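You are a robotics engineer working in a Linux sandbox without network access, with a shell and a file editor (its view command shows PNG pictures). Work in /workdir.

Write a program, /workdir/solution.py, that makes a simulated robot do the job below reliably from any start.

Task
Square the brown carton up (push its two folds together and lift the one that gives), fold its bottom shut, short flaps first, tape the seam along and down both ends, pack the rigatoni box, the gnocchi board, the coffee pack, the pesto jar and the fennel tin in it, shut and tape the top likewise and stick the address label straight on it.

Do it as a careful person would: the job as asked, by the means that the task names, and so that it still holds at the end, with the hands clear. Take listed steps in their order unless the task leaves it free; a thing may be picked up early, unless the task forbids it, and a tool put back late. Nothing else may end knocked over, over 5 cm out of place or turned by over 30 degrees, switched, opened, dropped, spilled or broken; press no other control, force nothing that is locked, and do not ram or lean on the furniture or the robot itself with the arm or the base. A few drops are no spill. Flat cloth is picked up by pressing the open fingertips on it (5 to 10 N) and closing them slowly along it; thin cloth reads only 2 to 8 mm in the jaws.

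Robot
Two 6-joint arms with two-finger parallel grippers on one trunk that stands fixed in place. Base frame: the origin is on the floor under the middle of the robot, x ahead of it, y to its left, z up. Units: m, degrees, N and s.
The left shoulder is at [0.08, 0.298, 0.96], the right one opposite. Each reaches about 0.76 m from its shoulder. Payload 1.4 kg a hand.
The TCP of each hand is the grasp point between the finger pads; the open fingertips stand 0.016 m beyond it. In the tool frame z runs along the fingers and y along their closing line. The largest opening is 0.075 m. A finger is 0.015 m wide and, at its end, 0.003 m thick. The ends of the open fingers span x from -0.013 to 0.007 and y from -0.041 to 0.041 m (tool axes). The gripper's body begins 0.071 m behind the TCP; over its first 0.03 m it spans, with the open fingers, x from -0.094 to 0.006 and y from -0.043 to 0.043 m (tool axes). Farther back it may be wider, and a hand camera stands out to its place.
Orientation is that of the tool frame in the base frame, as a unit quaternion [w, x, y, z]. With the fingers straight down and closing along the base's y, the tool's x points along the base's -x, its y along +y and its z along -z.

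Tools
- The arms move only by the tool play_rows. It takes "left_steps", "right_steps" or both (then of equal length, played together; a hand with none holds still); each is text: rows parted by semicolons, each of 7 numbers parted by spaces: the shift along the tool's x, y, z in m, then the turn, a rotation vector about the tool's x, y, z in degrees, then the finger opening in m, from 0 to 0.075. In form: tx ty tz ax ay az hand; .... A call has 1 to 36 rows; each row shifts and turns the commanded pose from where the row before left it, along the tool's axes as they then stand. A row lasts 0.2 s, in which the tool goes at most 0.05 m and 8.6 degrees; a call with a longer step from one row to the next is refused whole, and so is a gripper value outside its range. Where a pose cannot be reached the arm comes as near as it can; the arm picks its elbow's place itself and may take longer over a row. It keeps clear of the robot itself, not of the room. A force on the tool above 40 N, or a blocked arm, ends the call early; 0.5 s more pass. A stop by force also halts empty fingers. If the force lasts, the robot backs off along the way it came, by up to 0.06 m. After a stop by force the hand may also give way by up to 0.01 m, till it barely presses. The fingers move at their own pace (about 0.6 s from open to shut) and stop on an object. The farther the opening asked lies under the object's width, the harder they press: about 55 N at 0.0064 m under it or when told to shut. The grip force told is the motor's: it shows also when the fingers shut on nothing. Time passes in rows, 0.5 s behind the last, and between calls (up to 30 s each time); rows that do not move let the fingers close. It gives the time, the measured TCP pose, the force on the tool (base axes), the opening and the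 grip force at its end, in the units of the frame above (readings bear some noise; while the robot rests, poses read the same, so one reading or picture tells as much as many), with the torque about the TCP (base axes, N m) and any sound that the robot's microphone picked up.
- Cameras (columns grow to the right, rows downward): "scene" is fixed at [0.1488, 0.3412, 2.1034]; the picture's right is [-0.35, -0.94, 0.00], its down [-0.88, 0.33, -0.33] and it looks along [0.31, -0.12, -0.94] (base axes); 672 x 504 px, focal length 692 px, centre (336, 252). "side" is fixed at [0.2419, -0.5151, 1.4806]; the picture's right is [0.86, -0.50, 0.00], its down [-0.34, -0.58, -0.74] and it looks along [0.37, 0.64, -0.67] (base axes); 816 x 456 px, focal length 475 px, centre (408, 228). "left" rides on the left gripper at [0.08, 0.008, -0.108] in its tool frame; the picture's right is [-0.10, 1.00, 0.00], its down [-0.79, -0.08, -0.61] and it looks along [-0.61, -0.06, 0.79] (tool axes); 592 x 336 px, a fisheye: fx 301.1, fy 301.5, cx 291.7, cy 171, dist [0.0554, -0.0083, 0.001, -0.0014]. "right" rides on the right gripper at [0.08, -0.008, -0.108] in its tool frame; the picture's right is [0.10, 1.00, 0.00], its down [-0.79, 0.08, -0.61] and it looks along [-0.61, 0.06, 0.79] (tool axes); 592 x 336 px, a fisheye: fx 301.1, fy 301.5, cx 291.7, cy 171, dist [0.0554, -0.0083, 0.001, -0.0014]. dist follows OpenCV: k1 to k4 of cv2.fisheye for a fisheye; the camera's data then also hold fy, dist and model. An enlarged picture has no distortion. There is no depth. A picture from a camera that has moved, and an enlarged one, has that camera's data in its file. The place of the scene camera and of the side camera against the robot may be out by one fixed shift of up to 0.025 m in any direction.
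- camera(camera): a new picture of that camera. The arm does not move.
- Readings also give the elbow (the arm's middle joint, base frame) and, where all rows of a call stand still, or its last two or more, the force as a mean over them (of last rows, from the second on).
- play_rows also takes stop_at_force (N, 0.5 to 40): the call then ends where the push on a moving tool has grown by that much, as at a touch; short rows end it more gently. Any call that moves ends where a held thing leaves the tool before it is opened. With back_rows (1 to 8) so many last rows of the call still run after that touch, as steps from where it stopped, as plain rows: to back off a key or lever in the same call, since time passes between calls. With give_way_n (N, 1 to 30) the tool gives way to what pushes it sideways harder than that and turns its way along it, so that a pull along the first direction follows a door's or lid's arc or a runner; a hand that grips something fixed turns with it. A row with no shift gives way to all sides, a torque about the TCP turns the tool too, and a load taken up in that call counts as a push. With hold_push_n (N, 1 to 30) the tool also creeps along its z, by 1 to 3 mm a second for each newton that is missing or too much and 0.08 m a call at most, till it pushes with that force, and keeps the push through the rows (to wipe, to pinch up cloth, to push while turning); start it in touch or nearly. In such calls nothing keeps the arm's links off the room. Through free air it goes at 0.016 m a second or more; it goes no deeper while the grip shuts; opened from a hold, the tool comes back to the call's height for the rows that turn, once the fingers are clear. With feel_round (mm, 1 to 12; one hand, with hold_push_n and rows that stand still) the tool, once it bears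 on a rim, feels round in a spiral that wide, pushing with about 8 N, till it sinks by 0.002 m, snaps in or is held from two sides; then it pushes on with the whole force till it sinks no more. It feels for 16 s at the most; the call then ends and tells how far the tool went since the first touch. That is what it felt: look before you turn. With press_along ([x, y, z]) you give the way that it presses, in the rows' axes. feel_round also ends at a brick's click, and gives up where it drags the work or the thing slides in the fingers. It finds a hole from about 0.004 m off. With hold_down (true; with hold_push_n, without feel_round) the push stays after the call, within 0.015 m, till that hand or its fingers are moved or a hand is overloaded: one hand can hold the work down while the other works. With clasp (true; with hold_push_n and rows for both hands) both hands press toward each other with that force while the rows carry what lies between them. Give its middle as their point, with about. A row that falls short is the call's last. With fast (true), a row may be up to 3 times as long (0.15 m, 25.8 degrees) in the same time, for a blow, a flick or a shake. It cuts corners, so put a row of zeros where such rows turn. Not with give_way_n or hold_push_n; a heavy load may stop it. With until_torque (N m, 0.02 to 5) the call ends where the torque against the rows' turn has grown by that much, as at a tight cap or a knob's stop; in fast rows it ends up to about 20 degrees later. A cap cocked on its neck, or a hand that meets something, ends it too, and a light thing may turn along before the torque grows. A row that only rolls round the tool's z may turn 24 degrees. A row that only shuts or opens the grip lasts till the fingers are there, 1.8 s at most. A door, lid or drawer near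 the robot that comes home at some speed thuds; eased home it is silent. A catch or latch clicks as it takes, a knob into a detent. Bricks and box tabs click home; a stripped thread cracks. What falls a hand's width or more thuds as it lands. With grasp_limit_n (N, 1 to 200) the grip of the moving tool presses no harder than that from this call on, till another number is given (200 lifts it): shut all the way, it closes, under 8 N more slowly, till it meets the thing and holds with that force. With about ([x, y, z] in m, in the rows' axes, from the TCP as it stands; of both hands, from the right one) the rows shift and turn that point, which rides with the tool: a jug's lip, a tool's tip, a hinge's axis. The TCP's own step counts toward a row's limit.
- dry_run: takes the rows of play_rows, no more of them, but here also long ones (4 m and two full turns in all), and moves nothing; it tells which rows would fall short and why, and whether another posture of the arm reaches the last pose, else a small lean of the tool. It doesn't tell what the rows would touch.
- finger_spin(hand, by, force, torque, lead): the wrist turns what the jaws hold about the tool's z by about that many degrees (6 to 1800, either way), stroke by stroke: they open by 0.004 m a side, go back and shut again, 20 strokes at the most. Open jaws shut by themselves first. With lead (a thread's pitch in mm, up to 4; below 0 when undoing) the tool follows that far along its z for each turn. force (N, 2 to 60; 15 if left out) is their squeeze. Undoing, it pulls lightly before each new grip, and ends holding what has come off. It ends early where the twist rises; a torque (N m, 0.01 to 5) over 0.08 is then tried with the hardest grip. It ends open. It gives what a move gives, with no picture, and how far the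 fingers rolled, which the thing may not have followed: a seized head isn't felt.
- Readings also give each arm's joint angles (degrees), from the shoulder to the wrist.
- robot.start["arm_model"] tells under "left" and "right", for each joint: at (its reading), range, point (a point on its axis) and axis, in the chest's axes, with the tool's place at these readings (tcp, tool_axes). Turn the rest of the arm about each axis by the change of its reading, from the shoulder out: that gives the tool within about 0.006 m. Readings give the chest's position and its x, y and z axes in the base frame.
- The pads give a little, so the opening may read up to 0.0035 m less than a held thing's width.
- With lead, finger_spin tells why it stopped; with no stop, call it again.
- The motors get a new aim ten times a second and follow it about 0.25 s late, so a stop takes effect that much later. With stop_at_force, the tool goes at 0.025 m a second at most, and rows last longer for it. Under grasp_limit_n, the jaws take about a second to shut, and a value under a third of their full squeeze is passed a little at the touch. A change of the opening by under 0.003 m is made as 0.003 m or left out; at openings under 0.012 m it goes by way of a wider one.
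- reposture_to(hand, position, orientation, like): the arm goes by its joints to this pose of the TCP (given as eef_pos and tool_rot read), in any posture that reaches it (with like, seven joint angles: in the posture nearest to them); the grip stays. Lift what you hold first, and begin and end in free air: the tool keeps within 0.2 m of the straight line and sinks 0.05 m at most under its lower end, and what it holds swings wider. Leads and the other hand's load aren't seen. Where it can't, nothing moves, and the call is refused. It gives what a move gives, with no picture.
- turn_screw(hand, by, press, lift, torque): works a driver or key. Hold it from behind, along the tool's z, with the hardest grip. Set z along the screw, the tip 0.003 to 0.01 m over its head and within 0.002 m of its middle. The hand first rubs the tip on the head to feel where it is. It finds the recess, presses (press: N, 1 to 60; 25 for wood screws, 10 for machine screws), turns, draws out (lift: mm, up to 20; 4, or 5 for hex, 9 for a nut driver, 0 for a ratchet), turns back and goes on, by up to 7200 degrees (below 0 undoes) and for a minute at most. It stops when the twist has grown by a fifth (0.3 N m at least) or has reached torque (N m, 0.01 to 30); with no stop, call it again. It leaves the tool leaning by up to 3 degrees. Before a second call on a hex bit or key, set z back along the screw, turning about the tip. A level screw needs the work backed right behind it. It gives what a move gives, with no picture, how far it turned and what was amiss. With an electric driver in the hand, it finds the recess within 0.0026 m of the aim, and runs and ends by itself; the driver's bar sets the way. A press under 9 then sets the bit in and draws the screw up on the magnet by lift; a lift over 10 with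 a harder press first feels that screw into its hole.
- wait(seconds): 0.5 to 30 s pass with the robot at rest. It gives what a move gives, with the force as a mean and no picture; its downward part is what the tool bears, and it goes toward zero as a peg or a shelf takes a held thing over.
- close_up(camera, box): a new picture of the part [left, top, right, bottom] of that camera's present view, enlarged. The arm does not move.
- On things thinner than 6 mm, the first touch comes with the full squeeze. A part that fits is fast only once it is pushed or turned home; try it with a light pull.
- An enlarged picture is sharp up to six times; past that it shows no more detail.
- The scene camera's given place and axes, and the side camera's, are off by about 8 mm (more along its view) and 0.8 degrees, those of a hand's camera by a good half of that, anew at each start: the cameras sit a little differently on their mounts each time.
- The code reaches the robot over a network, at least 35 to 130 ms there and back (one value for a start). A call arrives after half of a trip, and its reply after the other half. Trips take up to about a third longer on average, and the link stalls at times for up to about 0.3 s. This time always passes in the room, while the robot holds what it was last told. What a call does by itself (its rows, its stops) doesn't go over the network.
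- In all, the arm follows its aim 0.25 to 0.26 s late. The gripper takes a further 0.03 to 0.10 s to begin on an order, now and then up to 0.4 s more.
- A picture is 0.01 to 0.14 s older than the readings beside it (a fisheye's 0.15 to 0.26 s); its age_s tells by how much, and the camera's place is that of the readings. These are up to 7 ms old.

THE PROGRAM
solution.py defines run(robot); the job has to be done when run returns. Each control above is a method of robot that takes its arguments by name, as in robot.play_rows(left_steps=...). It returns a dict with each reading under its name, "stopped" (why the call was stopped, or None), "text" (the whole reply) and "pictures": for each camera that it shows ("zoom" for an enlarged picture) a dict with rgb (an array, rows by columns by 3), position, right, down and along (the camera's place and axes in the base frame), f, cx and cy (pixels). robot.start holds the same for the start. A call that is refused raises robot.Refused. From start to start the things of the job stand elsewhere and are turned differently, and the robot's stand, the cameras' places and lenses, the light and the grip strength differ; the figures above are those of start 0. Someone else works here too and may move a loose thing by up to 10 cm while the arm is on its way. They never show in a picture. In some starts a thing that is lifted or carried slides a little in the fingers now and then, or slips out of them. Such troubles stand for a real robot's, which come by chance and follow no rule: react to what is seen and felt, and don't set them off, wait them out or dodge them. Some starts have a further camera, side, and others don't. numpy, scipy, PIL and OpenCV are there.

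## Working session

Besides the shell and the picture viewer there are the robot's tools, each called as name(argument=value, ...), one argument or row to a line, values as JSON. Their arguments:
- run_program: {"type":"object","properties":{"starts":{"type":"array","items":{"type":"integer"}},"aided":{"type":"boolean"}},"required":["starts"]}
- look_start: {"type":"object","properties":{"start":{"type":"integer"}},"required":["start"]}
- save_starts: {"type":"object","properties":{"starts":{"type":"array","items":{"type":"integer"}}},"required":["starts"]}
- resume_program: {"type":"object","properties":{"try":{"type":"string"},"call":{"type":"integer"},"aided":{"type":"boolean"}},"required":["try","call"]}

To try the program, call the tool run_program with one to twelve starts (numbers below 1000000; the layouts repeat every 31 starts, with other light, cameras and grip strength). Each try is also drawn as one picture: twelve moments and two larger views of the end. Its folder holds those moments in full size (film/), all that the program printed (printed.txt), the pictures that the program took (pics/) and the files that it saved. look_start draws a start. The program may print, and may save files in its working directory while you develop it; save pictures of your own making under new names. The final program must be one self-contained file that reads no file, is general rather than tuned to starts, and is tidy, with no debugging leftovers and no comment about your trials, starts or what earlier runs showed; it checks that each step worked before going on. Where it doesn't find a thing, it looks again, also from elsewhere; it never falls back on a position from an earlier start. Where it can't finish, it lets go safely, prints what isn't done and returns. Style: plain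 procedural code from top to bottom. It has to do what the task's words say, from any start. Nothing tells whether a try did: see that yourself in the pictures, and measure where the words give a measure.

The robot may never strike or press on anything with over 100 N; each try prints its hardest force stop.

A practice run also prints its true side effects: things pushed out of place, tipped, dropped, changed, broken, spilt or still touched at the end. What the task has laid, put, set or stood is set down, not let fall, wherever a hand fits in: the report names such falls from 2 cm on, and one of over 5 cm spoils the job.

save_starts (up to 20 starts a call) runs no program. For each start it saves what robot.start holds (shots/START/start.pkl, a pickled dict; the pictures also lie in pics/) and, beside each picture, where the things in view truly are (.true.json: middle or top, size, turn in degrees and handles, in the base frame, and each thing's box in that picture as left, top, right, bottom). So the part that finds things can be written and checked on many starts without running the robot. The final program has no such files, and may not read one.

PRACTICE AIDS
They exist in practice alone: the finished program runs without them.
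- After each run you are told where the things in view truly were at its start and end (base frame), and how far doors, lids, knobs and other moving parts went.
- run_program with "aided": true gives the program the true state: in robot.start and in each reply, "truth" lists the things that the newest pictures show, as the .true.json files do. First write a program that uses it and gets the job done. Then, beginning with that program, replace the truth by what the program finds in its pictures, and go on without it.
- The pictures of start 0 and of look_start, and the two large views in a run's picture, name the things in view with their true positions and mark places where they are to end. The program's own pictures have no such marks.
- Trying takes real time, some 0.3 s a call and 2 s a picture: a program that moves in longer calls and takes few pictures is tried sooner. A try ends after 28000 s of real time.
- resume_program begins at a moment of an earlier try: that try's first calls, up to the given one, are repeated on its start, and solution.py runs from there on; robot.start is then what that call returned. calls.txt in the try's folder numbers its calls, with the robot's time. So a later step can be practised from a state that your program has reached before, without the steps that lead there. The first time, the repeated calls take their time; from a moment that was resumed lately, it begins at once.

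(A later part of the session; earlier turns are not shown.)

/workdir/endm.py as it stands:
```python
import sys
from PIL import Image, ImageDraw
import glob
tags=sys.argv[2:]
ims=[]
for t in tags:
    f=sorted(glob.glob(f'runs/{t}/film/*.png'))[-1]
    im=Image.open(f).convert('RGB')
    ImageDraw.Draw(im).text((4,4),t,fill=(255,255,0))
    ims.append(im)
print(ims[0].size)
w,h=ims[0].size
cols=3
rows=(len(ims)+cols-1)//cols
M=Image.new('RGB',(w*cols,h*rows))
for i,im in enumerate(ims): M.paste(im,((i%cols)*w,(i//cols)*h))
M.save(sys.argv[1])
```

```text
start 144: the program ran to its end; ended at 1106 s after 578 calls; force stops 0; side effects: none; picture: runs/081_start144/film.png
truly, at the start (base frame, m): brown carton middle [0.397, -0.064, 0.742], turned -87.0 degrees; rigatoni box middle [0.472, 0.361, 0.761], turned -157.0 degrees; brown carton inside top [0.347, -0.067, 0.828], turned -87.0 degrees; gnocchi board middle [0.634, 0.378, 0.748], turned 40.0 degrees; coffee pack middle [0.542, 0.191, 0.76], turned -38.0 degrees; pesto jar middle [0.416, 0.158, 0.766], turned 30.0 degrees; fennel tin middle [0.338, 0.26, 0.76], turned -136.0 degrees; address label middle [0.724, -0.282, 0.815], turned -59.0 degrees; brown carton left bottom flap middle [0.3, -0.034, 0.749], turned to 0.0 degrees (shut 90.0, open 0.0); brown carton front bottom flap middle [0.298, -0.069, 0.742], turned to 0.0 degrees (shut 90.0, open 0.0); brown carton left wall middle [0.395, -0.029, 0.749], turned to 2.0 degrees (shut 90.0, open 0.0); brown carton back bottom flap middle [0.307, -0.239, 0.752], turned to 0.0 degrees (shut 90.0, open 0.0); brown carton back wall middle [0.406, -0.234, 0.752], turned to 178.0 degrees (shut 90.0, open 0.0); brown carton left top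 flap middle [0.49, -0.024, 0.749], turned to 0.0 degrees (shut 90.0, open 0.0); brown carton front top flap middle [0.495, -0.059, 0.742], turned to 0.0 degrees (shut 90.0, open 0.0); brown carton right wall middle [0.408, -0.269, 0.745], turned to 2.0 degrees (shut 90.0, open 0.0)
truly, at the end (base frame, m): brown carton middle [0.543, -0.058, 0.797], turned -102.0 degrees; brown carton inside top [0.458, -0.04, 0.748], turned -102.0 degrees; gnocchi board middle [0.431, -0.061, 0.795], turned -103.0 degrees; coffee pack middle [0.432, -0.059, 0.766], turned -103.0 degrees; fennel tin middle [0.517, 0.01, 0.767], turned -124.0 degrees; address label middle [0.497, -0.045, 0.855], turned -13.0 degrees; brown carton right top flap middle [0.441, -0.117, 0.849], turned to 90.0 degrees (shut 90.0, open 0.0); brown carton right wall middle [0.432, -0.159, 0.797], turned to 89.5 degrees (shut 90.0, open 0.0); brown carton back top flap middle [0.415, -0.032, 0.853], turned to 90.2 degrees (shut 90.0, open 0.0); brown carton back wall middle [0.373, -0.022, 0.797], turned to 90.5 degrees (shut 90.0, open 0.0); brown carton left top flap middle [0.475, 0.036, 0.849], turned to 90.0 degrees (shut 90.0, open 0.0); brown carton left wall middle [0.484, 0.079, 0.797], turned to 89.5 degrees (shut 90.0, open 0.0); brown carton front top flap middle [0.501, -0.049, 0.853], turned to 90.2 degrees (shut 90.0, open 0.0); brown carton back bottom flap middle [0.415, -0.032, 0.742], turned to 90.0 degrees (shut 90.0, open 0.0); red tape gun middle [0.488, -0.458, 0.769], turned 14.0 degrees
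truly, parts that move: brown carton left bottom flap turns from 90 (shut) to 0 (open) degrees: 0 at the start, 0 to 114.1 on the way, 89.7 at the end; brown carton front bottom flap turns from 90 (shut) to 0 (open) degrees: 0 at the start, 0 to 90.3 on the way, 90 at the end; brown carton left wall turns from 90 (shut) to 0 (open) degrees: 2 at the start, 2 to 135 on the way, 89.5 at the end; brown carton back bottom flap turns from 90 (shut) to 0 (open) degrees: 0 at the start, 0 to 90.3 on the way, 90 at the end; brown carton back wall turns from 90 (shut) to 0 (open) degrees: 178 at the start, 45 to 178 on the way, 90.5 at the end; brown carton left top flap turns from 90 (shut) to 0 (open) degrees: 0 at the start, 0 to 115.4 on the way, 90 at the end; brown carton front top flap turns from 90 (shut) to 0 (open) degrees: 0 at the start, 0 to 90.3 on the way, 90.2 at the end; brown carton right wall turns from 90 (shut) to 0 (open) degrees: 2 at the start, 2 to 135 on the way, 89.5 at the end
Stopped: the rigatoni box is not in the jaws

start 145: the program ran to its end; ended at 1103 s after 580 calls; force stops 0; side effects: none; picture: runs/081_start145/film.png
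truly, at the start (base frame, m): brown carton middle [0.436, -0.048, 0.742], turned -87.0 degrees; rigatoni box middle [0.373, 0.263, 0.761], turned -119.0 degrees; brown carton inside top [0.387, -0.05, 0.828], turned -87.0 degrees; gnocchi board middle [0.563, 0.336, 0.748], turned 122.0 degrees; coffee pack middle [0.486, 0.207, 0.76], turned 66.0 degrees; pesto jar middle [0.362, 0.143, 0.766], turned 112.0 degrees; fennel tin middle [0.593, 0.21, 0.76], turned -52.0 degrees; address label middle [0.71, -0.301, 0.815], turned -91.0 degrees; brown carton front bottom flap middle [0.337, -0.053, 0.742], turned to 0.0 degrees (shut 90.0, open 0.0); brown carton left bottom flap middle [0.339, -0.018, 0.749], turned to 0.0 degrees (shut 90.0, open 0.0); brown carton back bottom flap middle [0.347, -0.223, 0.752], turned to 0.0 degrees (shut 90.0, open 0.0); brown carton left wall middle [0.434, -0.013, 0.749], turned to 2.0 degrees (shut 90.0, open 0.0); brown carton right bottom flap middle [0.353, -0.258, 0.745], turned to -0.0 degrees (shut 90.0, open 0.0); brown carton back wall middle [0.446, -0.217, 0.752], turned to 178.0 degrees (shut 90.0, open 0.0); brown carton left top flap middle [0.529, -0.007, 0.749], turned to 0.0 degrees (shut 90.0, open 0.0); brown carton right wall middle [0.448, -0.253, 0.745], turned to 2.0 degrees (shut 90.0, open 0.0)
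truly, at the end (base frame, m): brown carton middle [0.551, -0.03, 0.797], turned -99.0 degrees; brown carton inside top [0.466, -0.016, 0.748], turned -99.0 degrees; gnocchi board middle [0.439, -0.035, 0.795], turned -100.0 degrees; coffee pack middle [0.44, -0.033, 0.766], turned -101.0 degrees; pesto jar middle [0.524, 0.044, 0.774], turned 138.0 degrees; fennel tin middle [0.454, 0.053, 0.767], turned -10.0 degrees; address label middle [0.506, -0.022, 0.855], turned -10.0 degrees; brown carton right top flap middle [0.452, -0.094, 0.849], turned to 89.9 degrees (shut 90.0, open 0.0); brown carton right wall middle [0.445, -0.137, 0.797], turned to 89.8 degrees (shut 90.0, open 0.0); brown carton back top flap middle [0.422, -0.009, 0.853], turned to 90.2 degrees (shut 90.0, open 0.0); brown carton back wall middle [0.38, -0.002, 0.797], turned to 90.2 degrees (shut 90.0, open 0.0); brown carton left top flap middle [0.478, 0.061, 0.849], turned to 89.9 degrees (shut 90.0, open 0.0); red tape gun middle [0.44, -0.461, 0.769], turned 12.0 degrees; brown carton left wall middle [0.485, 0.104, 0.797], turned to 89.8 degrees (shut 90.0, open 0.0); brown carton right bottom flap middle [0.452, -0.094, 0.745], turned to 89.7 degrees (shut 90.0, open 0.0)
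truly, parts that move: brown carton front bottom flap turns from 90 (shut) to 0 (open) degrees: 0 at the start, 0 to 90.3 on the way, 90 at the end; brown carton left bottom flap turns from 90 (shut) to 0 (open) degrees: 0 at the start, 0 to 118.1 on the way, 89.7 at the end; brown carton back bottom flap turns from 90 (shut) to 0 (open) degrees: 0 at the start, 0 to 90.3 on the way, 90 at the end; brown carton left wall turns from 90 (shut) to 0 (open) degrees: 2 at the start, 2 to 135 on the way, 89.8 at the end; brown carton right bottom flap turns from 90 (shut) to 0 (open) degrees: -0 at the start, -0 to 112.1 on the way, 89.7 at the end; brown carton back wall turns from 90 (shut) to 0 (open) degrees: 178 at the start, 45 to 178 on the way, 90.2 at the end; brown carton left top flap turns from 90 (shut) to 0 (open) degrees: 0 at the start, 0 to 116.2 on the way, 89.9 at the end; brown carton right wall turns from 90 (shut) to 0 (open) degrees: 2 at the start, 2 to 135 on the way, 89.8 at the end
Stopped: the rigatoni box is not in the jaws

start 147: the program ran to its end; ended at 1146 s after 595 calls; force stops 0; side effects: none; picture: runs/081_start147/film.png
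truly, at the start (base frame, m): brown carton middle [0.393, -0.043, 0.742], turned -73.0 degrees; rigatoni box middle [0.575, 0.179, 0.761], turned -2.0 degrees; brown carton inside top [0.346, -0.057, 0.828], turned -73.0 degrees; gnocchi board middle [0.608, 0.323, 0.748], turned -105.0 degrees; coffee pack middle [0.618, -0.011, 0.76], turned 81.0 degrees; pesto jar middle [0.336, 0.407, 0.766], turned -47.0 degrees; fennel tin middle [0.37, 0.191, 0.76], turned 125.0 degrees; address label middle [0.669, -0.318, 0.815], turned -73.0 degrees; brown carton front bottom flap middle [0.299, -0.072, 0.742], turned to 0.0 degrees (shut 90.0, open 0.0); brown carton left bottom flap middle [0.292, -0.037, 0.749], turned to 0.0 degrees (shut 90.0, open 0.0); brown carton back bottom flap middle [0.349, -0.234, 0.752], turned to 0.0 degrees (shut 90.0, open 0.0); brown carton left wall middle [0.383, -0.009, 0.749], turned to 2.0 degrees (shut 90.0, open 0.0); brown carton back wall middle [0.443, -0.205, 0.752], turned to 178.0 degrees (shut 90.0, open 0.0); brown carton right wall middle [0.454, -0.239, 0.745], turned to 2.0 degrees (shut 90.0, open 0.0); brown carton left top flap middle [0.474, 0.019, 0.749], turned to 0.0 degrees (shut 90.0, open 0.0); brown carton front top flap middle [0.488, -0.014, 0.742], turned to 0.0 degrees (shut 90.0, open 0.0)
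truly, at the end (base frame, m): brown carton middle [0.543, -0.055, 0.797], turned -103.0 degrees; rigatoni box middle [0.5, -0.079, 0.768], turned -103.0 degrees; brown carton inside top [0.458, -0.035, 0.748], turned -103.0 degrees; gnocchi board middle [0.429, -0.055, 0.755], turned -103.0 degrees; coffee pack middle [0.429, -0.051, 0.783], turned 76.0 degrees; pesto jar middle [0.449, 0.038, 0.774], turned -102.0 degrees; fennel tin middle [0.514, 0.02, 0.767], turned 143.0 degrees; address label middle [0.496, -0.038, 0.855], turned -13.0 degrees; brown carton right top flap middle [0.44, -0.112, 0.849], turned to 89.9 degrees (shut 90.0, open 0.0); brown carton right wall middle [0.43, -0.154, 0.797], turned to 89.5 degrees (shut 90.0, open 0.0); brown carton back top flap middle [0.416, -0.026, 0.853], turned to 90.2 degrees (shut 90.0, open 0.0); brown carton back wall middle [0.374, -0.016, 0.797], turned to 90.5 degrees (shut 90.0, open 0.0); red tape gun middle [0.45, -0.443, 0.769], turned 5.0 degrees; brown carton left top flap middle [0.477, 0.041, 0.849], turned to 89.9 degrees (shut 90.0, open 0.0); brown carton left wall middle [0.487, 0.083, 0.797], turned to 89.5 degrees (shut 90.0, open 0.0); brown carton front top flap middle [0.501, -0.045, 0.853], turned to 90.2 degrees (shut 90.0, open 0.0)
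truly, parts that move: brown carton front bottom flap turns from 90 (shut) to 0 (open) degrees: 0 at the start, 0 to 90.3 on the way, 90 at the end; brown carton left bottom flap turns from 90 (shut) to 0 (open) degrees: 0 at the start, 0 to 115.5 on the way, 89.7 at the end; brown carton back bottom flap turns from 90 (shut) to 0 (open) degrees: 0 at the start, 0 to 90.3 on the way, 90 at the end; brown carton left wall turns from 90 (shut) to 0 (open) degrees: 2 at the start, 2 to 135 on the way, 89.5 at the end; brown carton back wall turns from 90 (shut) to 0 (open) degrees: 178 at the start, 45 to 178 on the way, 90.5 at the end; brown carton right wall turns from 90 (shut) to 0 (open) degrees: 2 at the start, 2 to 135 on the way, 89.5 at the end; brown carton left top flap turns from 90 (shut) to 0 (open) degrees: 0 at the start, 0 to 116.1 on the way, 89.9 at the end; brown carton front top flap turns from 90 (shut) to 0 (open) degrees: 0 at the start, 0 to 90.3 on the way, 90.2 at the end
Stopped: stopped in row 3 (left hand): the held thing left the tool; the commanded pose is now the measured one

start 148: the program ran to its end; ended at 1193 s after 629 calls; force stops 0; side effects: none; picture: runs/081_start148/film.png
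truly, at the start (base frame, m): brown carton middle [0.336, -0.022, 0.742], turned -95.0 degrees; rigatoni box middle [0.288, 0.162, 0.761], turned 180.0 degrees; brown carton inside top [0.286, -0.018, 0.828], turned -95.0 degrees; gnocchi board middle [0.227, 0.324, 0.748], turned 111.0 degrees; coffee pack middle [0.508, 0.192, 0.76], turned -92.0 degrees; pesto jar middle [0.487, 0.321, 0.766], turned 31.0 degrees; fennel tin middle [0.337, 0.309, 0.76], turned -9.0 degrees; address label middle [0.566, -0.269, 0.815], turned -75.0 degrees; brown carton left bottom flap middle [0.244, 0.021, 0.749], turned to 0.0 degrees (shut 90.0, open 0.0); brown carton front bottom flap middle [0.237, -0.013, 0.742], turned to 0.0 degrees (shut 90.0, open 0.0); brown carton left wall middle [0.339, 0.013, 0.749], turned to 2.0 degrees (shut 90.0, open 0.0); brown carton back bottom flap middle [0.222, -0.182, 0.752], turned to 0.0 degrees (shut 90.0, open 0.0); brown carton left top flap middle [0.433, 0.004, 0.749], turned to 0.0 degrees (shut 90.0, open 0.0); brown carton back wall middle [0.32, -0.191, 0.752], turned to 178.0 degrees (shut 90.0, open 0.0); brown carton front top flap middle [0.434, -0.031, 0.742], turned to 0.0 degrees (shut 90.0, open 0.0); brown carton right bottom flap middle [0.223, -0.218, 0.745], turned to -0.0 degrees (shut 90.0, open 0.0)
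truly, at the end (base frame, m): brown carton middle [0.539, -0.051, 0.797], turned -102.0 degrees; rigatoni box middle [0.497, -0.069, 0.768], turned 76.0 degrees; brown carton inside top [0.454, -0.033, 0.748], turned -102.0 degrees; gnocchi board middle [0.425, -0.055, 0.755], turned -102.0 degrees; coffee pack middle [0.431, -0.05, 0.783], turned -101.0 degrees; pesto jar middle [0.447, 0.033, 0.774], turned 57.0 degrees; address label middle [0.494, -0.041, 0.855], turned -12.0 degrees; red tape gun middle [0.349, -0.414, 0.769], turned 19.0 degrees; brown carton right top flap middle [0.437, -0.11, 0.849], turned to 89.9 degrees (shut 90.0, open 0.0); brown carton right wall middle [0.428, -0.152, 0.797], turned to 89.8 degrees (shut 90.0, open 0.0); brown carton back top flap middle [0.411, -0.024, 0.853], turned to 90.2 degrees (shut 90.0, open 0.0); brown carton back wall middle [0.369, -0.015, 0.797], turned to 90.2 degrees (shut 90.0, open 0.0); brown carton right bottom flap middle [0.437, -0.11, 0.745], turned to 89.7 degrees (shut 90.0, open 0.0); brown carton left top flap middle [0.471, 0.044, 0.849], turned to 89.9 degrees (shut 90.0, open 0.0); brown carton left wall middle [0.48, 0.086, 0.797], turned to 89.8 degrees (shut 90.0, open 0.0); brown carton front top flap middle [0.497, -0.042, 0.853], turned to 90.2 degrees (shut 90.0, open 0.0)
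truly, parts that move: brown carton left bottom flap turns from 90 (shut) to 0 (open) degrees: 0 at the start, -0.2 to 113.9 on the way, 89.7 at the end; brown carton front bottom flap turns from 90 (shut) to 0 (open) degrees: 0 at the start, 0 to 90.3 on the way, 90 at the end; brown carton left wall turns from 90 (shut) to 0 (open) degrees: 2 at the start, 2 to 135 on the way, 89.8 at the end; brown carton back bottom flap turns from 90 (shut) to 0 (open) degrees: 0 at the start, 0 to 90.3 on the way, 90 at the end; brown carton left top flap turns from 90 (shut) to 0 (open) degrees: 0 at the start, 0 to 110.3 on the way, 89.9 at the end; brown carton back wall turns from 90 (shut) to 0 (open) degrees: 178 at the start, 45 to 178 on the way, 90.2 at the end; brown carton front top flap turns from 90 (shut) to 0 (open) degrees: 0 at the start, -9.6 to 90.3 on the way, 90.2 at the end; brown carton right bottom flap turns from 90 (shut) to 0 (open) degrees: -0 at the start, -0 to 118.5 on the way, 89.7 at the end

start 149: the program ran to its end; ended at 1299 s after 647 calls; force stops 0; side effects: none; picture: runs/081_start149/film.png
truly, at the start (base frame, m): brown carton middle [0.469, -0.008, 0.742], turned -76.0 degrees; rigatoni box middle [0.406, 0.342, 0.761], turned 80.0 degrees; brown carton inside top [0.421, -0.02, 0.828], turned -76.0 degrees; gnocchi board middle [0.588, 0.366, 0.748], turned -26.0 degrees; coffee pack middle [0.719, -0.004, 0.76], turned -43.0 degrees; pesto jar middle [0.738, 0.326, 0.766], turned -153.0 degrees; fennel tin middle [0.692, 0.145, 0.76], turned 159.0 degrees; address label middle [0.793, -0.253, 0.815], turned -65.0 degrees; brown carton front bottom flap middle [0.373, -0.031, 0.742], turned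 to 0.0 degrees (shut 90.0, open 0.0); brown carton left bottom flap middle [0.369, 0.004, 0.749], turned to 0.0 degrees (shut 90.0, open 0.0); brown carton back bottom flap middle [0.413, -0.196, 0.752], turned to 0.0 degrees (shut 90.0, open 0.0); brown carton right bottom flap middle [0.425, -0.23, 0.745], turned to -0.0 degrees (shut 90.0, open 0.0); brown carton left wall middle [0.461, 0.026, 0.749], turned to 2.0 degrees (shut 90.0, open 0.0); brown carton back wall middle [0.509, -0.173, 0.752], turned to 178.0 degrees (shut 90.0, open 0.0); brown carton right wall middle [0.518, -0.207, 0.745], turned to 2.0 degrees (shut 90.0, open 0.0); brown carton front top flap middle [0.565, 0.015, 0.742], turned to 0.0 degrees (shut 90.0, open 0.0)
truly, at the end (base frame, m): brown carton middle [0.518, -0.16, 0.797], turned -87.0 degrees; rigatoni box middle [0.474, -0.112, 0.768], turned 105.0 degrees; brown carton inside top [0.431, -0.165, 0.748], turned -87.0 degrees; gnocchi board middle [0.443, 0.061, 0.748], turned -17.0 degrees; coffee pack middle [0.472, -0.206, 0.791], turned 102.0 degrees; pesto jar middle [0.406, -0.096, 0.774], turned -105.0 degrees; fennel tin middle [0.481, -0.093, 0.809], turned -59.0 degrees; address label middle [0.793, -0.253, 0.815], turned -65.0 degrees; brown carton back top flap middle [0.345, -0.169, 0.896], turned to 1.0 degrees (shut 90.0, open 0.0); brown carton back wall middle [0.344, -0.169, 0.797], turned to 90.3 degrees (shut 90.0, open 0.0); brown carton right top flap middle [0.437, -0.287, 0.892], turned to -0.0 degrees (shut 90.0, open 0.0); brown carton right wall middle [0.437, -0.287, 0.797], turned to 89.7 degrees (shut 90.0, open 0.0); brown carton back bottom flap middle [0.387, -0.167, 0.742], turned to 90.0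 degrees (shut 90.0, open 0.0); brown carton left top flap middle [0.425, -0.044, 0.892], turned to 1.2 degrees (shut 90.0, open 0.0); brown carton right bottom flap middle [0.435, -0.243, 0.745], turned to 89.7 degrees (shut 90.0, open 0.0); brown carton front top flap middle [0.518, -0.16, 0.896], turned to -0.1 degrees (shut 90.0, open 0.0)
truly, parts that move: brown carton front bottom flap turns from 90 (shut) to 0 (open) degrees: 0 at the start, 0 to 90.3 on the way, 90 at the end; brown carton left bottom flap turns from 90 (shut) to 0 (open) degrees: 0 at the start, 0 to 117 on the way, 89.7 at the end; brown carton back bottom flap turns from 90 (shut) to 0 (open) degrees: 0 at the start, 0 to 90.3 on the way, 90 at the end; brown carton right bottom flap turns from 90 (shut) to 0 (open) degrees: -0 at the start, -0 to 118.5 on the way, 89.7 at the end; brown carton left wall turns from 90 (shut) to 0 (open) degrees: 2 at the start, 2 to 135 on the way, 89.7 at the end; brown carton back wall turns from 90 (shut) to 0 (open) degrees: 178 at the start, 45 to 178 on the way, 90.3 at the end; brown carton right wall turns from 90 (shut) to 0 (open) degrees: 2 at the start, 2 to 135 on the way, 89.7 at the end; brown carton front top flap turns from 90 (shut) to 0 (open) degrees: 0 at the start, -0.1 to 1.1 on the way, -0.1 at the end
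Stopped: the rigatoni box is not where it was seen
Stopped: the rigatoni box is not in the jaws
Stopped: the rigatoni box is not in the jaws
Stopped: the rigatoni box is not in the jaws
Stopped: the rigatoni box is not in the jaws
Stopped: the rigatoni box is not in the jaws
Stopped: the rigatoni box is not in the jaws
Stopped: the fennel tin is not where it was seen
Stopped: the fennel tin is not where it was seen
Stopped: the pesto jar is not where it was seen
Stopped: stopped in row 3 (left hand): the held thing left the tool; the commanded pose is now the measured one
Stopped: the gnocchi board did not get down into the carton
Stopped: the gnocchi board did not get down into the carton
Stopped: the gnocchi board did not get down into the carton
Stopped: the gnocchi board is not in the jaws
Stopped: the gnocchi board did not get down into the carton
Stopped: stopped in row 3 (left hand): the held thing left the tool; the commanded pose is now the measured one
Not done (not packed: rigatoni box, gnocchi board): packing, folding the top, taping the top, sticking the label on.

start 150: the program ran to its end; ended at 1049 s after 554 calls; force stops 0; side effects: none; picture: runs/081_start150/film.png
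truly, at the start (base frame, m): brown carton middle [0.356, -0.133, 0.742], turned -74.0 degrees; rigatoni box middle [0.506, 0.095, 0.761], turned 82.0 degrees; brown carton inside top [0.309, -0.147, 0.828], turned -74.0 degrees; gnocchi board middle [0.457, 0.339, 0.748], turned 0.0 degrees; coffee pack middle [0.462, 0.222, 0.76], turned -164.0 degrees; pesto jar middle [0.365, 0.134, 0.766], turned -124.0 degrees; fennel tin middle [0.348, 0.237, 0.76], turned -154.0 degrees; address label middle [0.698, -0.339, 0.815], turned -104.0 degrees; brown carton left bottom flap middle [0.255, -0.126, 0.749], turned to 0.0 degrees (shut 90.0, open 0.0); brown carton left wall middle [0.347, -0.099, 0.749], turned to 2.0 degrees (shut 90.0, open 0.0); brown carton front bottom flap middle [0.262, -0.16, 0.742], turned to 0.0 degrees (shut 90.0, open 0.0); brown carton left top flap middle [0.438, -0.072, 0.749], turned to 0.0 degrees (shut 90.0, open 0.0); brown carton front top flap middle [0.451, -0.105, 0.742], turned to 0.0 degrees (shut 90.0, open 0.0); brown carton back bottom flap middle [0.309, -0.323, 0.752], turned to 0.0 degrees (shut 90.0, open 0.0); brown carton back wall middle [0.404, -0.296, 0.752], turned to 178.0 degrees (shut 90.0, open 0.0); brown carton right bottom flap middle [0.323, -0.356, 0.745], turned to -0.0 degrees (shut 90.0, open 0.0)
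truly, at the end (base frame, m): brown carton middle [0.515, -0.044, 0.797], turned -105.0 degrees; rigatoni box middle [0.4, -0.04, 0.784], turned 75.0 degrees; brown carton inside top [0.431, -0.021, 0.748], turned -105.0 degrees; gnocchi board middle [0.398, -0.044, 0.755], turned -105.0 degrees; coffee pack middle [0.466, -0.063, 0.767], turned 73.0 degrees; pesto jar middle [0.422, 0.051, 0.774], turned -103.0 degrees; fennel tin middle [0.485, 0.031, 0.767], turned -141.0 degrees; address label middle [0.458, -0.03, 0.855], turned -14.0 degrees; brown carton right wall middle [0.4, -0.14, 0.797], turned to 89.5 degrees (shut 90.0, open 0.0); brown carton right top flap middle [0.411, -0.098, 0.849], turned to 89.9 degrees (shut 90.0, open 0.0); brown carton back top flap middle [0.389, -0.011, 0.853], turned to 90.2 degrees (shut 90.0, open 0.0); brown carton back wall middle [0.347, 0.0, 0.797], turned to 90.5 degrees (shut 90.0, open 0.0); brown carton left top flap middle [0.452, 0.054, 0.849], turned to 89.9 degrees (shut 90.0, open 0.0); brown carton right bottom flap middle [0.411, -0.098, 0.745], turned to 89.7 degrees (shut 90.0, open 0.0); brown carton left wall middle [0.463, 0.096, 0.797], turned to 89.5 degrees (shut 90.0, open 0.0); brown carton front top flap middle [0.474, -0.033, 0.853], turned to 90.2 degrees (shut 90.0, open 0.0)
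truly, parts that move: brown carton left bottom flap turns from 90 (shut) to 0 (open) degrees: 0 at the start, 0 to 117.3 on the way, 89.7 at the end; brown carton left wall turns from 90 (shut) to 0 (open) degrees: 2 at the start, 2 to 135 on the way, 89.5 at the end; brown carton front bottom flap turns from 90 (shut) to 0 (open) degrees: 0 at the start, 0 to 90.3 on the way, 90 at the end; brown carton left top flap turns from 90 (shut) to 0 (open) degrees: 0 at the start, 0 to 118.9 on the way, 89.9 at the end; brown carton front top flap turns from 90 (shut) to 0 (open) degrees: 0 at the start, 0 to 90.3 on the way, 90.2 at the end; brown carton back bottom flap turns from 90 (shut) to 0 (open) degrees: 0 at the start, 0 to 90.3 on the way, 90 at the end; brown carton back wall turns from 90 (shut) to 0 (open) degrees: 178 at the start, 45 to 178 on the way, 90.5 at the end; brown carton right bottom flap turns from 90 (shut) to 0 (open) degrees: -0 at the start, -0 to 120.8 on the way, 89.7 at the end

start 151: the program ran to its end; ended at 1156 s after 605 calls; force stops 0; side effects: none; picture: runs/081_start151/film.png
truly, at the start (base frame, m): brown carton middle [0.446, 0.032, 0.742], turned -84.0 degrees; rigatoni box middle [0.296, 0.36, 0.761], turned 91.0 degrees; brown carton inside top [0.397, 0.027, 0.828], turned -84.0 degrees; gnocchi board middle [0.637, 0.423, 0.748], turned 78.0 degrees; coffee pack middle [0.454, 0.433, 0.76], turned 168.0 degrees; pesto jar middle [0.468, 0.221, 0.766], turned 53.0 degrees; fennel tin middle [0.305, 0.22, 0.76], turned -64.0 degrees; address label middle [0.724, -0.201, 0.815], turned -115.0 degrees; brown carton front bottom flap middle [0.348, 0.022, 0.742], turned to 0.0 degrees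 (shut 90.0, open 0.0); brown carton left bottom flap middle [0.348, 0.057, 0.749], turned to 0.0 degrees (shut 90.0, open 0.0); brown carton back bottom flap middle [0.365, -0.147, 0.752], turned to 0.0 degrees (shut 90.0, open 0.0); brown carton right bottom flap middle [0.373, -0.182, 0.745], turned to -0.0 degrees (shut 90.0, open 0.0); brown carton left wall middle [0.442, 0.067, 0.749], turned to 2.0 degrees (shut 90.0, open 0.0); brown carton back wall middle [0.463, -0.137, 0.752], turned to 178.0 degrees (shut 90.0, open 0.0); brown carton right wall middle [0.467, -0.172, 0.745], turned to 2.0 degrees (shut 90.0, open 0.0); brown carton left top flap middle [0.537, 0.077, 0.749], turned to 0.0 degrees (shut 90.0, open 0.0)
truly, at the end (base frame, m): brown carton middle [0.525, 0.063, 0.797], turned -105.0 degrees; rigatoni box middle [0.482, 0.048, 0.768], turned -107.0 degrees; brown carton inside top [0.441, 0.085, 0.748], turned -105.0 degrees; gnocchi board middle [0.414, 0.069, 0.794], turned -104.0 degrees; coffee pack middle [0.413, 0.067, 0.766], turned 76.0 degrees; pesto jar middle [0.434, 0.155, 0.774], turned 90.0 degrees; fennel tin middle [0.503, 0.138, 0.767], turned -92.0 degrees; address label middle [0.483, 0.082, 0.855], turned -15.0 degrees; brown carton back wall middle [0.357, 0.107, 0.797], turned to 90.1 degrees (shut 90.0, open 0.0); brown carton back top flap middle [0.399, 0.096, 0.853], turned to 90.2 degrees (shut 90.0, open 0.0); brown carton left top flap middle [0.461, 0.161, 0.849], turned to 89.9 degrees (shut 90.0, open 0.0); brown carton left wall middle [0.472, 0.202, 0.797], turned to 89.9 degrees (shut 90.0, open 0.0); brown carton back bottom flap middle [0.399, 0.096, 0.742], turned to 90.0 degrees (shut 90.0, open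 0.0); red tape gun middle [0.443, -0.408, 0.769], turned 13.0 degrees; brown carton right wall middle [0.41, -0.033, 0.797], turned to 89.9 degrees (shut 90.0, open 0.0); brown carton right top flap middle [0.421, 0.009, 0.849], turned to 89.9 degrees (shut 90.0, open 0.0)
truly, parts that move: brown carton front bottom flap turns from 90 (shut) to 0 (open) degrees: 0 at the start, 0 to 90.3 on the way, 90 at the end; brown carton left bottom flap turns from 90 (shut) to 0 (open) degrees: 0 at the start, 0 to 116.8 on the way, 89.7 at the end; brown carton back bottom flap turns from 90 (shut) to 0 (open) degrees: 0 at the start, 0 to 90.3 on the way, 90 at the end; brown carton right bottom flap turns from 90 (shut) to 0 (open) degrees: -0 at the start, -0 to 119.1 on the way, 89.7 at the end; brown carton left wall turns from 90 (shut) to 0 (open) degrees: 2 at the start, 2 to 135 on the way, 89.9 at the end; brown carton back wall turns from 90 (shut) to 0 (open) degrees: 178 at the start, 45 to 178 on the way, 90.1 at the end; brown carton right wall turns from 90 (shut) to 0 (open) degrees: 2 at the start, 2 to 135 on the way, 89.9 at the end; brown carton left top flap turns from 90 (shut) to 0 (open) degrees: 0 at the start, 0 to 118.8 on the way, 89.9 at the end
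Stopped: stopped in row 7 (right hand): the held thing left the tool; the commanded pose is now the measured one

start 152: the program ran to its end; ended at 1193 s after 611 calls; force stops 0; side effects: none; picture: runs/081_start152/film.png
truly, at the start (base frame, m): brown carton middle [0.377, 0.035, 0.742], turned -62.0 degrees; rigatoni box middle [0.656, 0.341, 0.761], turned 91.0 degrees; brown carton inside top [0.333, 0.012, 0.828], turned -62.0 degrees; gnocchi board middle [0.353, 0.26, 0.748], turned -65.0 degrees; coffee pack middle [0.578, 0.114, 0.76], turned -71.0 degrees; pesto jar middle [0.508, 0.337, 0.766], turned -14.0 degrees; fennel tin middle [0.504, 0.448, 0.76], turned -93.0 degrees; address label middle [0.725, -0.209, 0.815], turned -85.0 degrees; brown carton front bottom flap middle [0.289, -0.011, 0.742], turned to 0.0 degrees (shut 90.0, open 0.0); brown carton left bottom flap middle [0.276, 0.022, 0.749], turned to 0.0 degrees (shut 90.0, open 0.0); brown carton back bottom flap middle [0.368, -0.162, 0.752], turned to 0.0 degrees (shut 90.0, open 0.0); brown carton left wall middle [0.36, 0.066, 0.749], turned to 2.0 degrees (shut 90.0, open 0.0); brown carton left top flap middle [0.445, 0.11, 0.749], turned to 0.0 degrees (shut 90.0, open 0.0); brown carton right bottom flap middle [0.387, -0.191, 0.745], turned to -0.0 degrees (shut 90.0, open 0.0); brown carton back wall middle [0.455, -0.116, 0.752], turned to 178.0 degrees (shut 90.0, open 0.0); brown carton front top flap middle [0.464, 0.08, 0.742], turned to 0.0 degrees (shut 90.0, open 0.0)
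truly, at the end (base frame, m): brown carton middle [0.475, -0.06, 0.797], turned -103.0 degrees; rigatoni box middle [0.364, -0.059, 0.784], turned -102.0 degrees; brown carton inside top [0.39, -0.04, 0.748], turned -103.0 degrees; gnocchi board middle [0.361, -0.065, 0.755], turned -103.0 degrees; coffee pack middle [0.43, -0.08, 0.767], turned -105.0 degrees; pesto jar middle [0.381, 0.027, 0.774], turned -31.0 degrees; address label middle [0.429, -0.053, 0.855], turned -13.0 degrees; brown carton right top flap middle [0.372, -0.116, 0.849], turned to 90.0 degrees (shut 90.0, open 0.0); brown carton right wall middle [0.362, -0.158, 0.797], turned to 89.8 degrees (shut 90.0, open 0.0); brown carton back top flap middle [0.348, -0.03, 0.853], turned to 90.2 degrees (shut 90.0, open 0.0); brown carton back wall middle [0.306, -0.02, 0.797], turned to 90.2 degrees (shut 90.0, open 0.0); brown carton right bottom flap middle [0.372, -0.116, 0.745], turned to 89.7 degrees (shut 90.0, open 0.0); brown carton left top flap middle [0.408, 0.037, 0.849], turned to 89.9 degrees (shut 90.0, open 0.0); brown carton left wall middle [0.418, 0.079, 0.797], turned to 89.8 degrees (shut 90.0, open 0.0); brown carton front top flap middle [0.433, -0.05, 0.853], turned to 90.2 degrees (shut 90.0, open 0.0); red tape gun middle [0.437, -0.417, 0.769], turned 13.0 degrees
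truly, parts that move: brown carton front bottom flap turns from 90 (shut) to 0 (open) degrees: 0 at the start, 0 to 90.3 on the way, 90 at the end; brown carton left bottom flap turns from 90 (shut) to 0 (open) degrees: 0 at the start, 0 to 117.4 on the way, 89.7 at the end; brown carton back bottom flap turns from 90 (shut) to 0 (open) degrees: 0 at the start, 0 to 90.3 on the way, 90 at the end; brown carton left wall turns from 90 (shut) to 0 (open) degrees: 2 at the start, 2 to 135 on the way, 89.8 at the end; brown carton left top flap turns from 90 (shut) to 0 (open) degrees: 0 at the start, 0 to 118.7 on the way, 89.9 at the end; brown carton right bottom flap turns from 90 (shut) to 0 (open) degrees: -0 at the start, -0 to 115.3 on the way, 89.7 at the end; brown carton back wall turns from 90 (shut) to 0 (open) degrees: 178 at the start, 45 to 178 on the way, 90.2 at the end; brown carton front top flap turns from 90 (shut) to 0 (open) degrees: 0 at the start, 0 to 90.3 on the way, 90.2 at the end
Stopped: the pesto jar is not where it was seen
Stopped: stopped in row 13 (left hand): the held thing left the tool; the commanded pose is now the measured one

start 153: the program ran to its end; ended at 1247 s after 633 calls; force stops 0; side effects: none; picture: runs/081_start153/film.png
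truly, at the start (base frame, m): brown carton middle [0.404, -0.083, 0.742], turned -91.0 degrees; rigatoni box middle [0.388, 0.302, 0.761], turned -100.0 degrees; brown carton inside top [0.354, -0.082, 0.828], turned -91.0 degrees; gnocchi board middle [0.571, 0.216, 0.748], turned -112.0 degrees; coffee pack middle [0.373, 0.167, 0.76], turned -128.0 degrees; pesto jar middle [0.623, -0.036, 0.766], turned 113.0 degrees; fennel tin middle [0.344, 0.425, 0.76], turned -180.0 degrees; address label middle [0.691, -0.286, 0.815], turned -99.0 degrees; brown carton front bottom flap middle [0.305, -0.082, 0.742], turned to 0.0 degrees (shut 90.0, open 0.0); brown carton left bottom flap middle [0.309, -0.046, 0.749], turned to 0.0 degrees (shut 90.0, open 0.0); brown carton left wall middle [0.404, -0.048, 0.749], turned to 2.0 degrees (shut 90.0, open 0.0); brown carton back bottom flap middle [0.303, -0.251, 0.752], turned to 0.0 degrees (shut 90.0, open 0.0); brown carton back wall middle [0.402, -0.253, 0.752], turned to 178.0 degrees (shut 90.0, open 0.0); brown carton right bottom flap middle [0.307, -0.287, 0.745], turned to -0.0 degrees (shut 90.0, open 0.0); brown carton left top flap middle [0.499, -0.049, 0.749], turned to 0.0 degrees (shut 90.0, open 0.0); brown carton front top flap middle [0.503, -0.084, 0.742], turned to 0.0 degrees (shut 90.0, open 0.0)
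truly, at the end (base frame, m): brown carton middle [0.548, 0.009, 0.797], turned -105.0 degrees; rigatoni box middle [0.433, 0.012, 0.768], turned 76.0 degrees; gnocchi board middle [0.433, 0.016, 0.797], turned 75.0 degrees; coffee pack middle [0.497, -0.003, 0.766], turned 74.0 degrees; pesto jar middle [0.458, 0.107, 0.774], turned -166.0 degrees; address label middle [0.506, 0.033, 0.855], turned -15.0 degrees; brown carton back wall middle [0.38, 0.053, 0.797], turned to 90.1 degrees (shut 90.0, open 0.0); brown carton back top flap middle [0.422, 0.042, 0.853], turned to 90.2 degrees (shut 90.0, open 0.0); brown carton right wall middle [0.433, -0.087, 0.797], turned to 89.9 degrees (shut 90.0, open 0.0); brown carton left top flap middle [0.484, 0.107, 0.849], turned to 89.9 degrees (shut 90.0, open 0.0); brown carton right top flap middle [0.444, -0.045, 0.849], turned to 89.9 degrees (shut 90.0, open 0.0); brown carton left wall middle [0.495, 0.148, 0.797], turned to 89.9 degrees (shut 90.0, open 0.0); red tape gun middle [0.438, -0.454, 0.769], turned 12.0 degrees; brown carton back bottom flap middle [0.422, 0.042, 0.742], turned to 90.0 degrees (shut 90.0, open 0.0); brown carton left bottom flap middle [0.484, 0.107, 0.745], turned to 89.7 degrees (shut 90.0, open 0.0); brown carton right bottom flap middle [0.444, -0.045, 0.745], turned to 89.7 degrees (shut 90.0, open 0.0)
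truly, parts that move: brown carton front bottom flap turns from 90 (shut) to 0 (open) degrees: 0 at the start, 0 to 90.3 on the way, 90 at the end; brown carton left bottom flap turns from 90 (shut) to 0 (open) degrees: 0 at the start, 0 to 115.2 on the way, 89.7 at the end; brown carton left wall turns from 90 (shut) to 0 (open) degrees: 2 at the start, 2 to 135 on the way, 89.9 at the end; brown carton back bottom flap turns from 90 (shut) to 0 (open) degrees: 0 at the start, 0 to 90.3 on the way, 90 at the end; brown carton back wall turns from 90 (shut) to 0 (open) degrees: 178 at the start, 45 to 178 on the way, 90.1 at the end; brown carton right bottom flap turns from 90 (shut) to 0 (open) degrees: -0 at the start, -0 to 119 on the way, 89.7 at the end; brown carton left top flap turns from 90 (shut) to 0 (open) degrees: 0 at the start, 0 to 115.6 on the way, 89.9 at the end; brown carton front top flap turns from 90 (shut) to 0 (open) degrees: 0 at the start, -8.8 to 90.3 on the way, 90.2 at the end
Stopped: the rigatoni box is not where it was seen
Stopped: the pesto jar is not where it was seen
Stopped: stopped in row 7 (right hand): the held thing left the tool; the commanded pose is now the measured one
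```

```bash
cd /workdir; python3 endm.py v/m.png 081_start139 081_start141 081_start142 081_start144 081_start145 081_start147; python3 endm.py v/m2.png 081_start148 081_start150 081_start151 081_start152 081_start153; ls runs/081_start149/pics | grep png | awk -F_ '$1>=270' | tr '\n' ' '
```

```text
(640, 400)
(640, 400)
270_left.png 271_right.png 273_zoom.png 283_zoom.png 284_left.png 285_right.png 294_zoom.png 295_left.png 296_right.png 306_zoom.png 307_left.png 308_right.png 310_scene.png 311_zoom.png 314_left.png 325_scene.png 326_zoom.png 329_left.png 334_scene.png 335_zoom.png 338_left.png 345_scene.png 346_zoom.png 349_left.png 356_scene.png 357_zoom.png 360_left.png 367_scene.png 368_zoom.png 371_left.png 378_scene.png 379_zoom.png 382_left.png 389_scene.png 390_zoom.png 393_left.png 400_scene.png 401_zoom.png 404_left.png 409_scene.png 410_zoom.png 413_left.png 422_scene.png 423_zoom.png 426_right.png 431_scene.png 432_zoom.png 435_right.png 447_scene.png 448_zoom.png 451_left.png 456_scene.png 457_zoom.png 460_left.png 470_scene.png 472_scene.png 474_left.png 475_scene.png 477_zoom.png 480_right.png 492_scene.png 493_zoom.png 496_left.png 506_scene.png 507_zoom.png 510_left.png 520_scene.png 521_zoom.png 524_right.png 541_scene.png 542_zoom.png 545_right.png 562_scene.png 563_zoom.png 566_right.png 583_scene.png 584_zoom.png 587_right.png 594_scene.png 595_zoom.png 598_left.png 608_scene.png 609_zoom.png 612_right.png 629_scene.png 630_zoom.png 633_left.png 643_scene.png 644_zoom.png 647_left.png 657_scene.png 658_zoom.png 661_left.png 671_scene.png 672_zoom.png 675_right.png 687_scene.png 
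```

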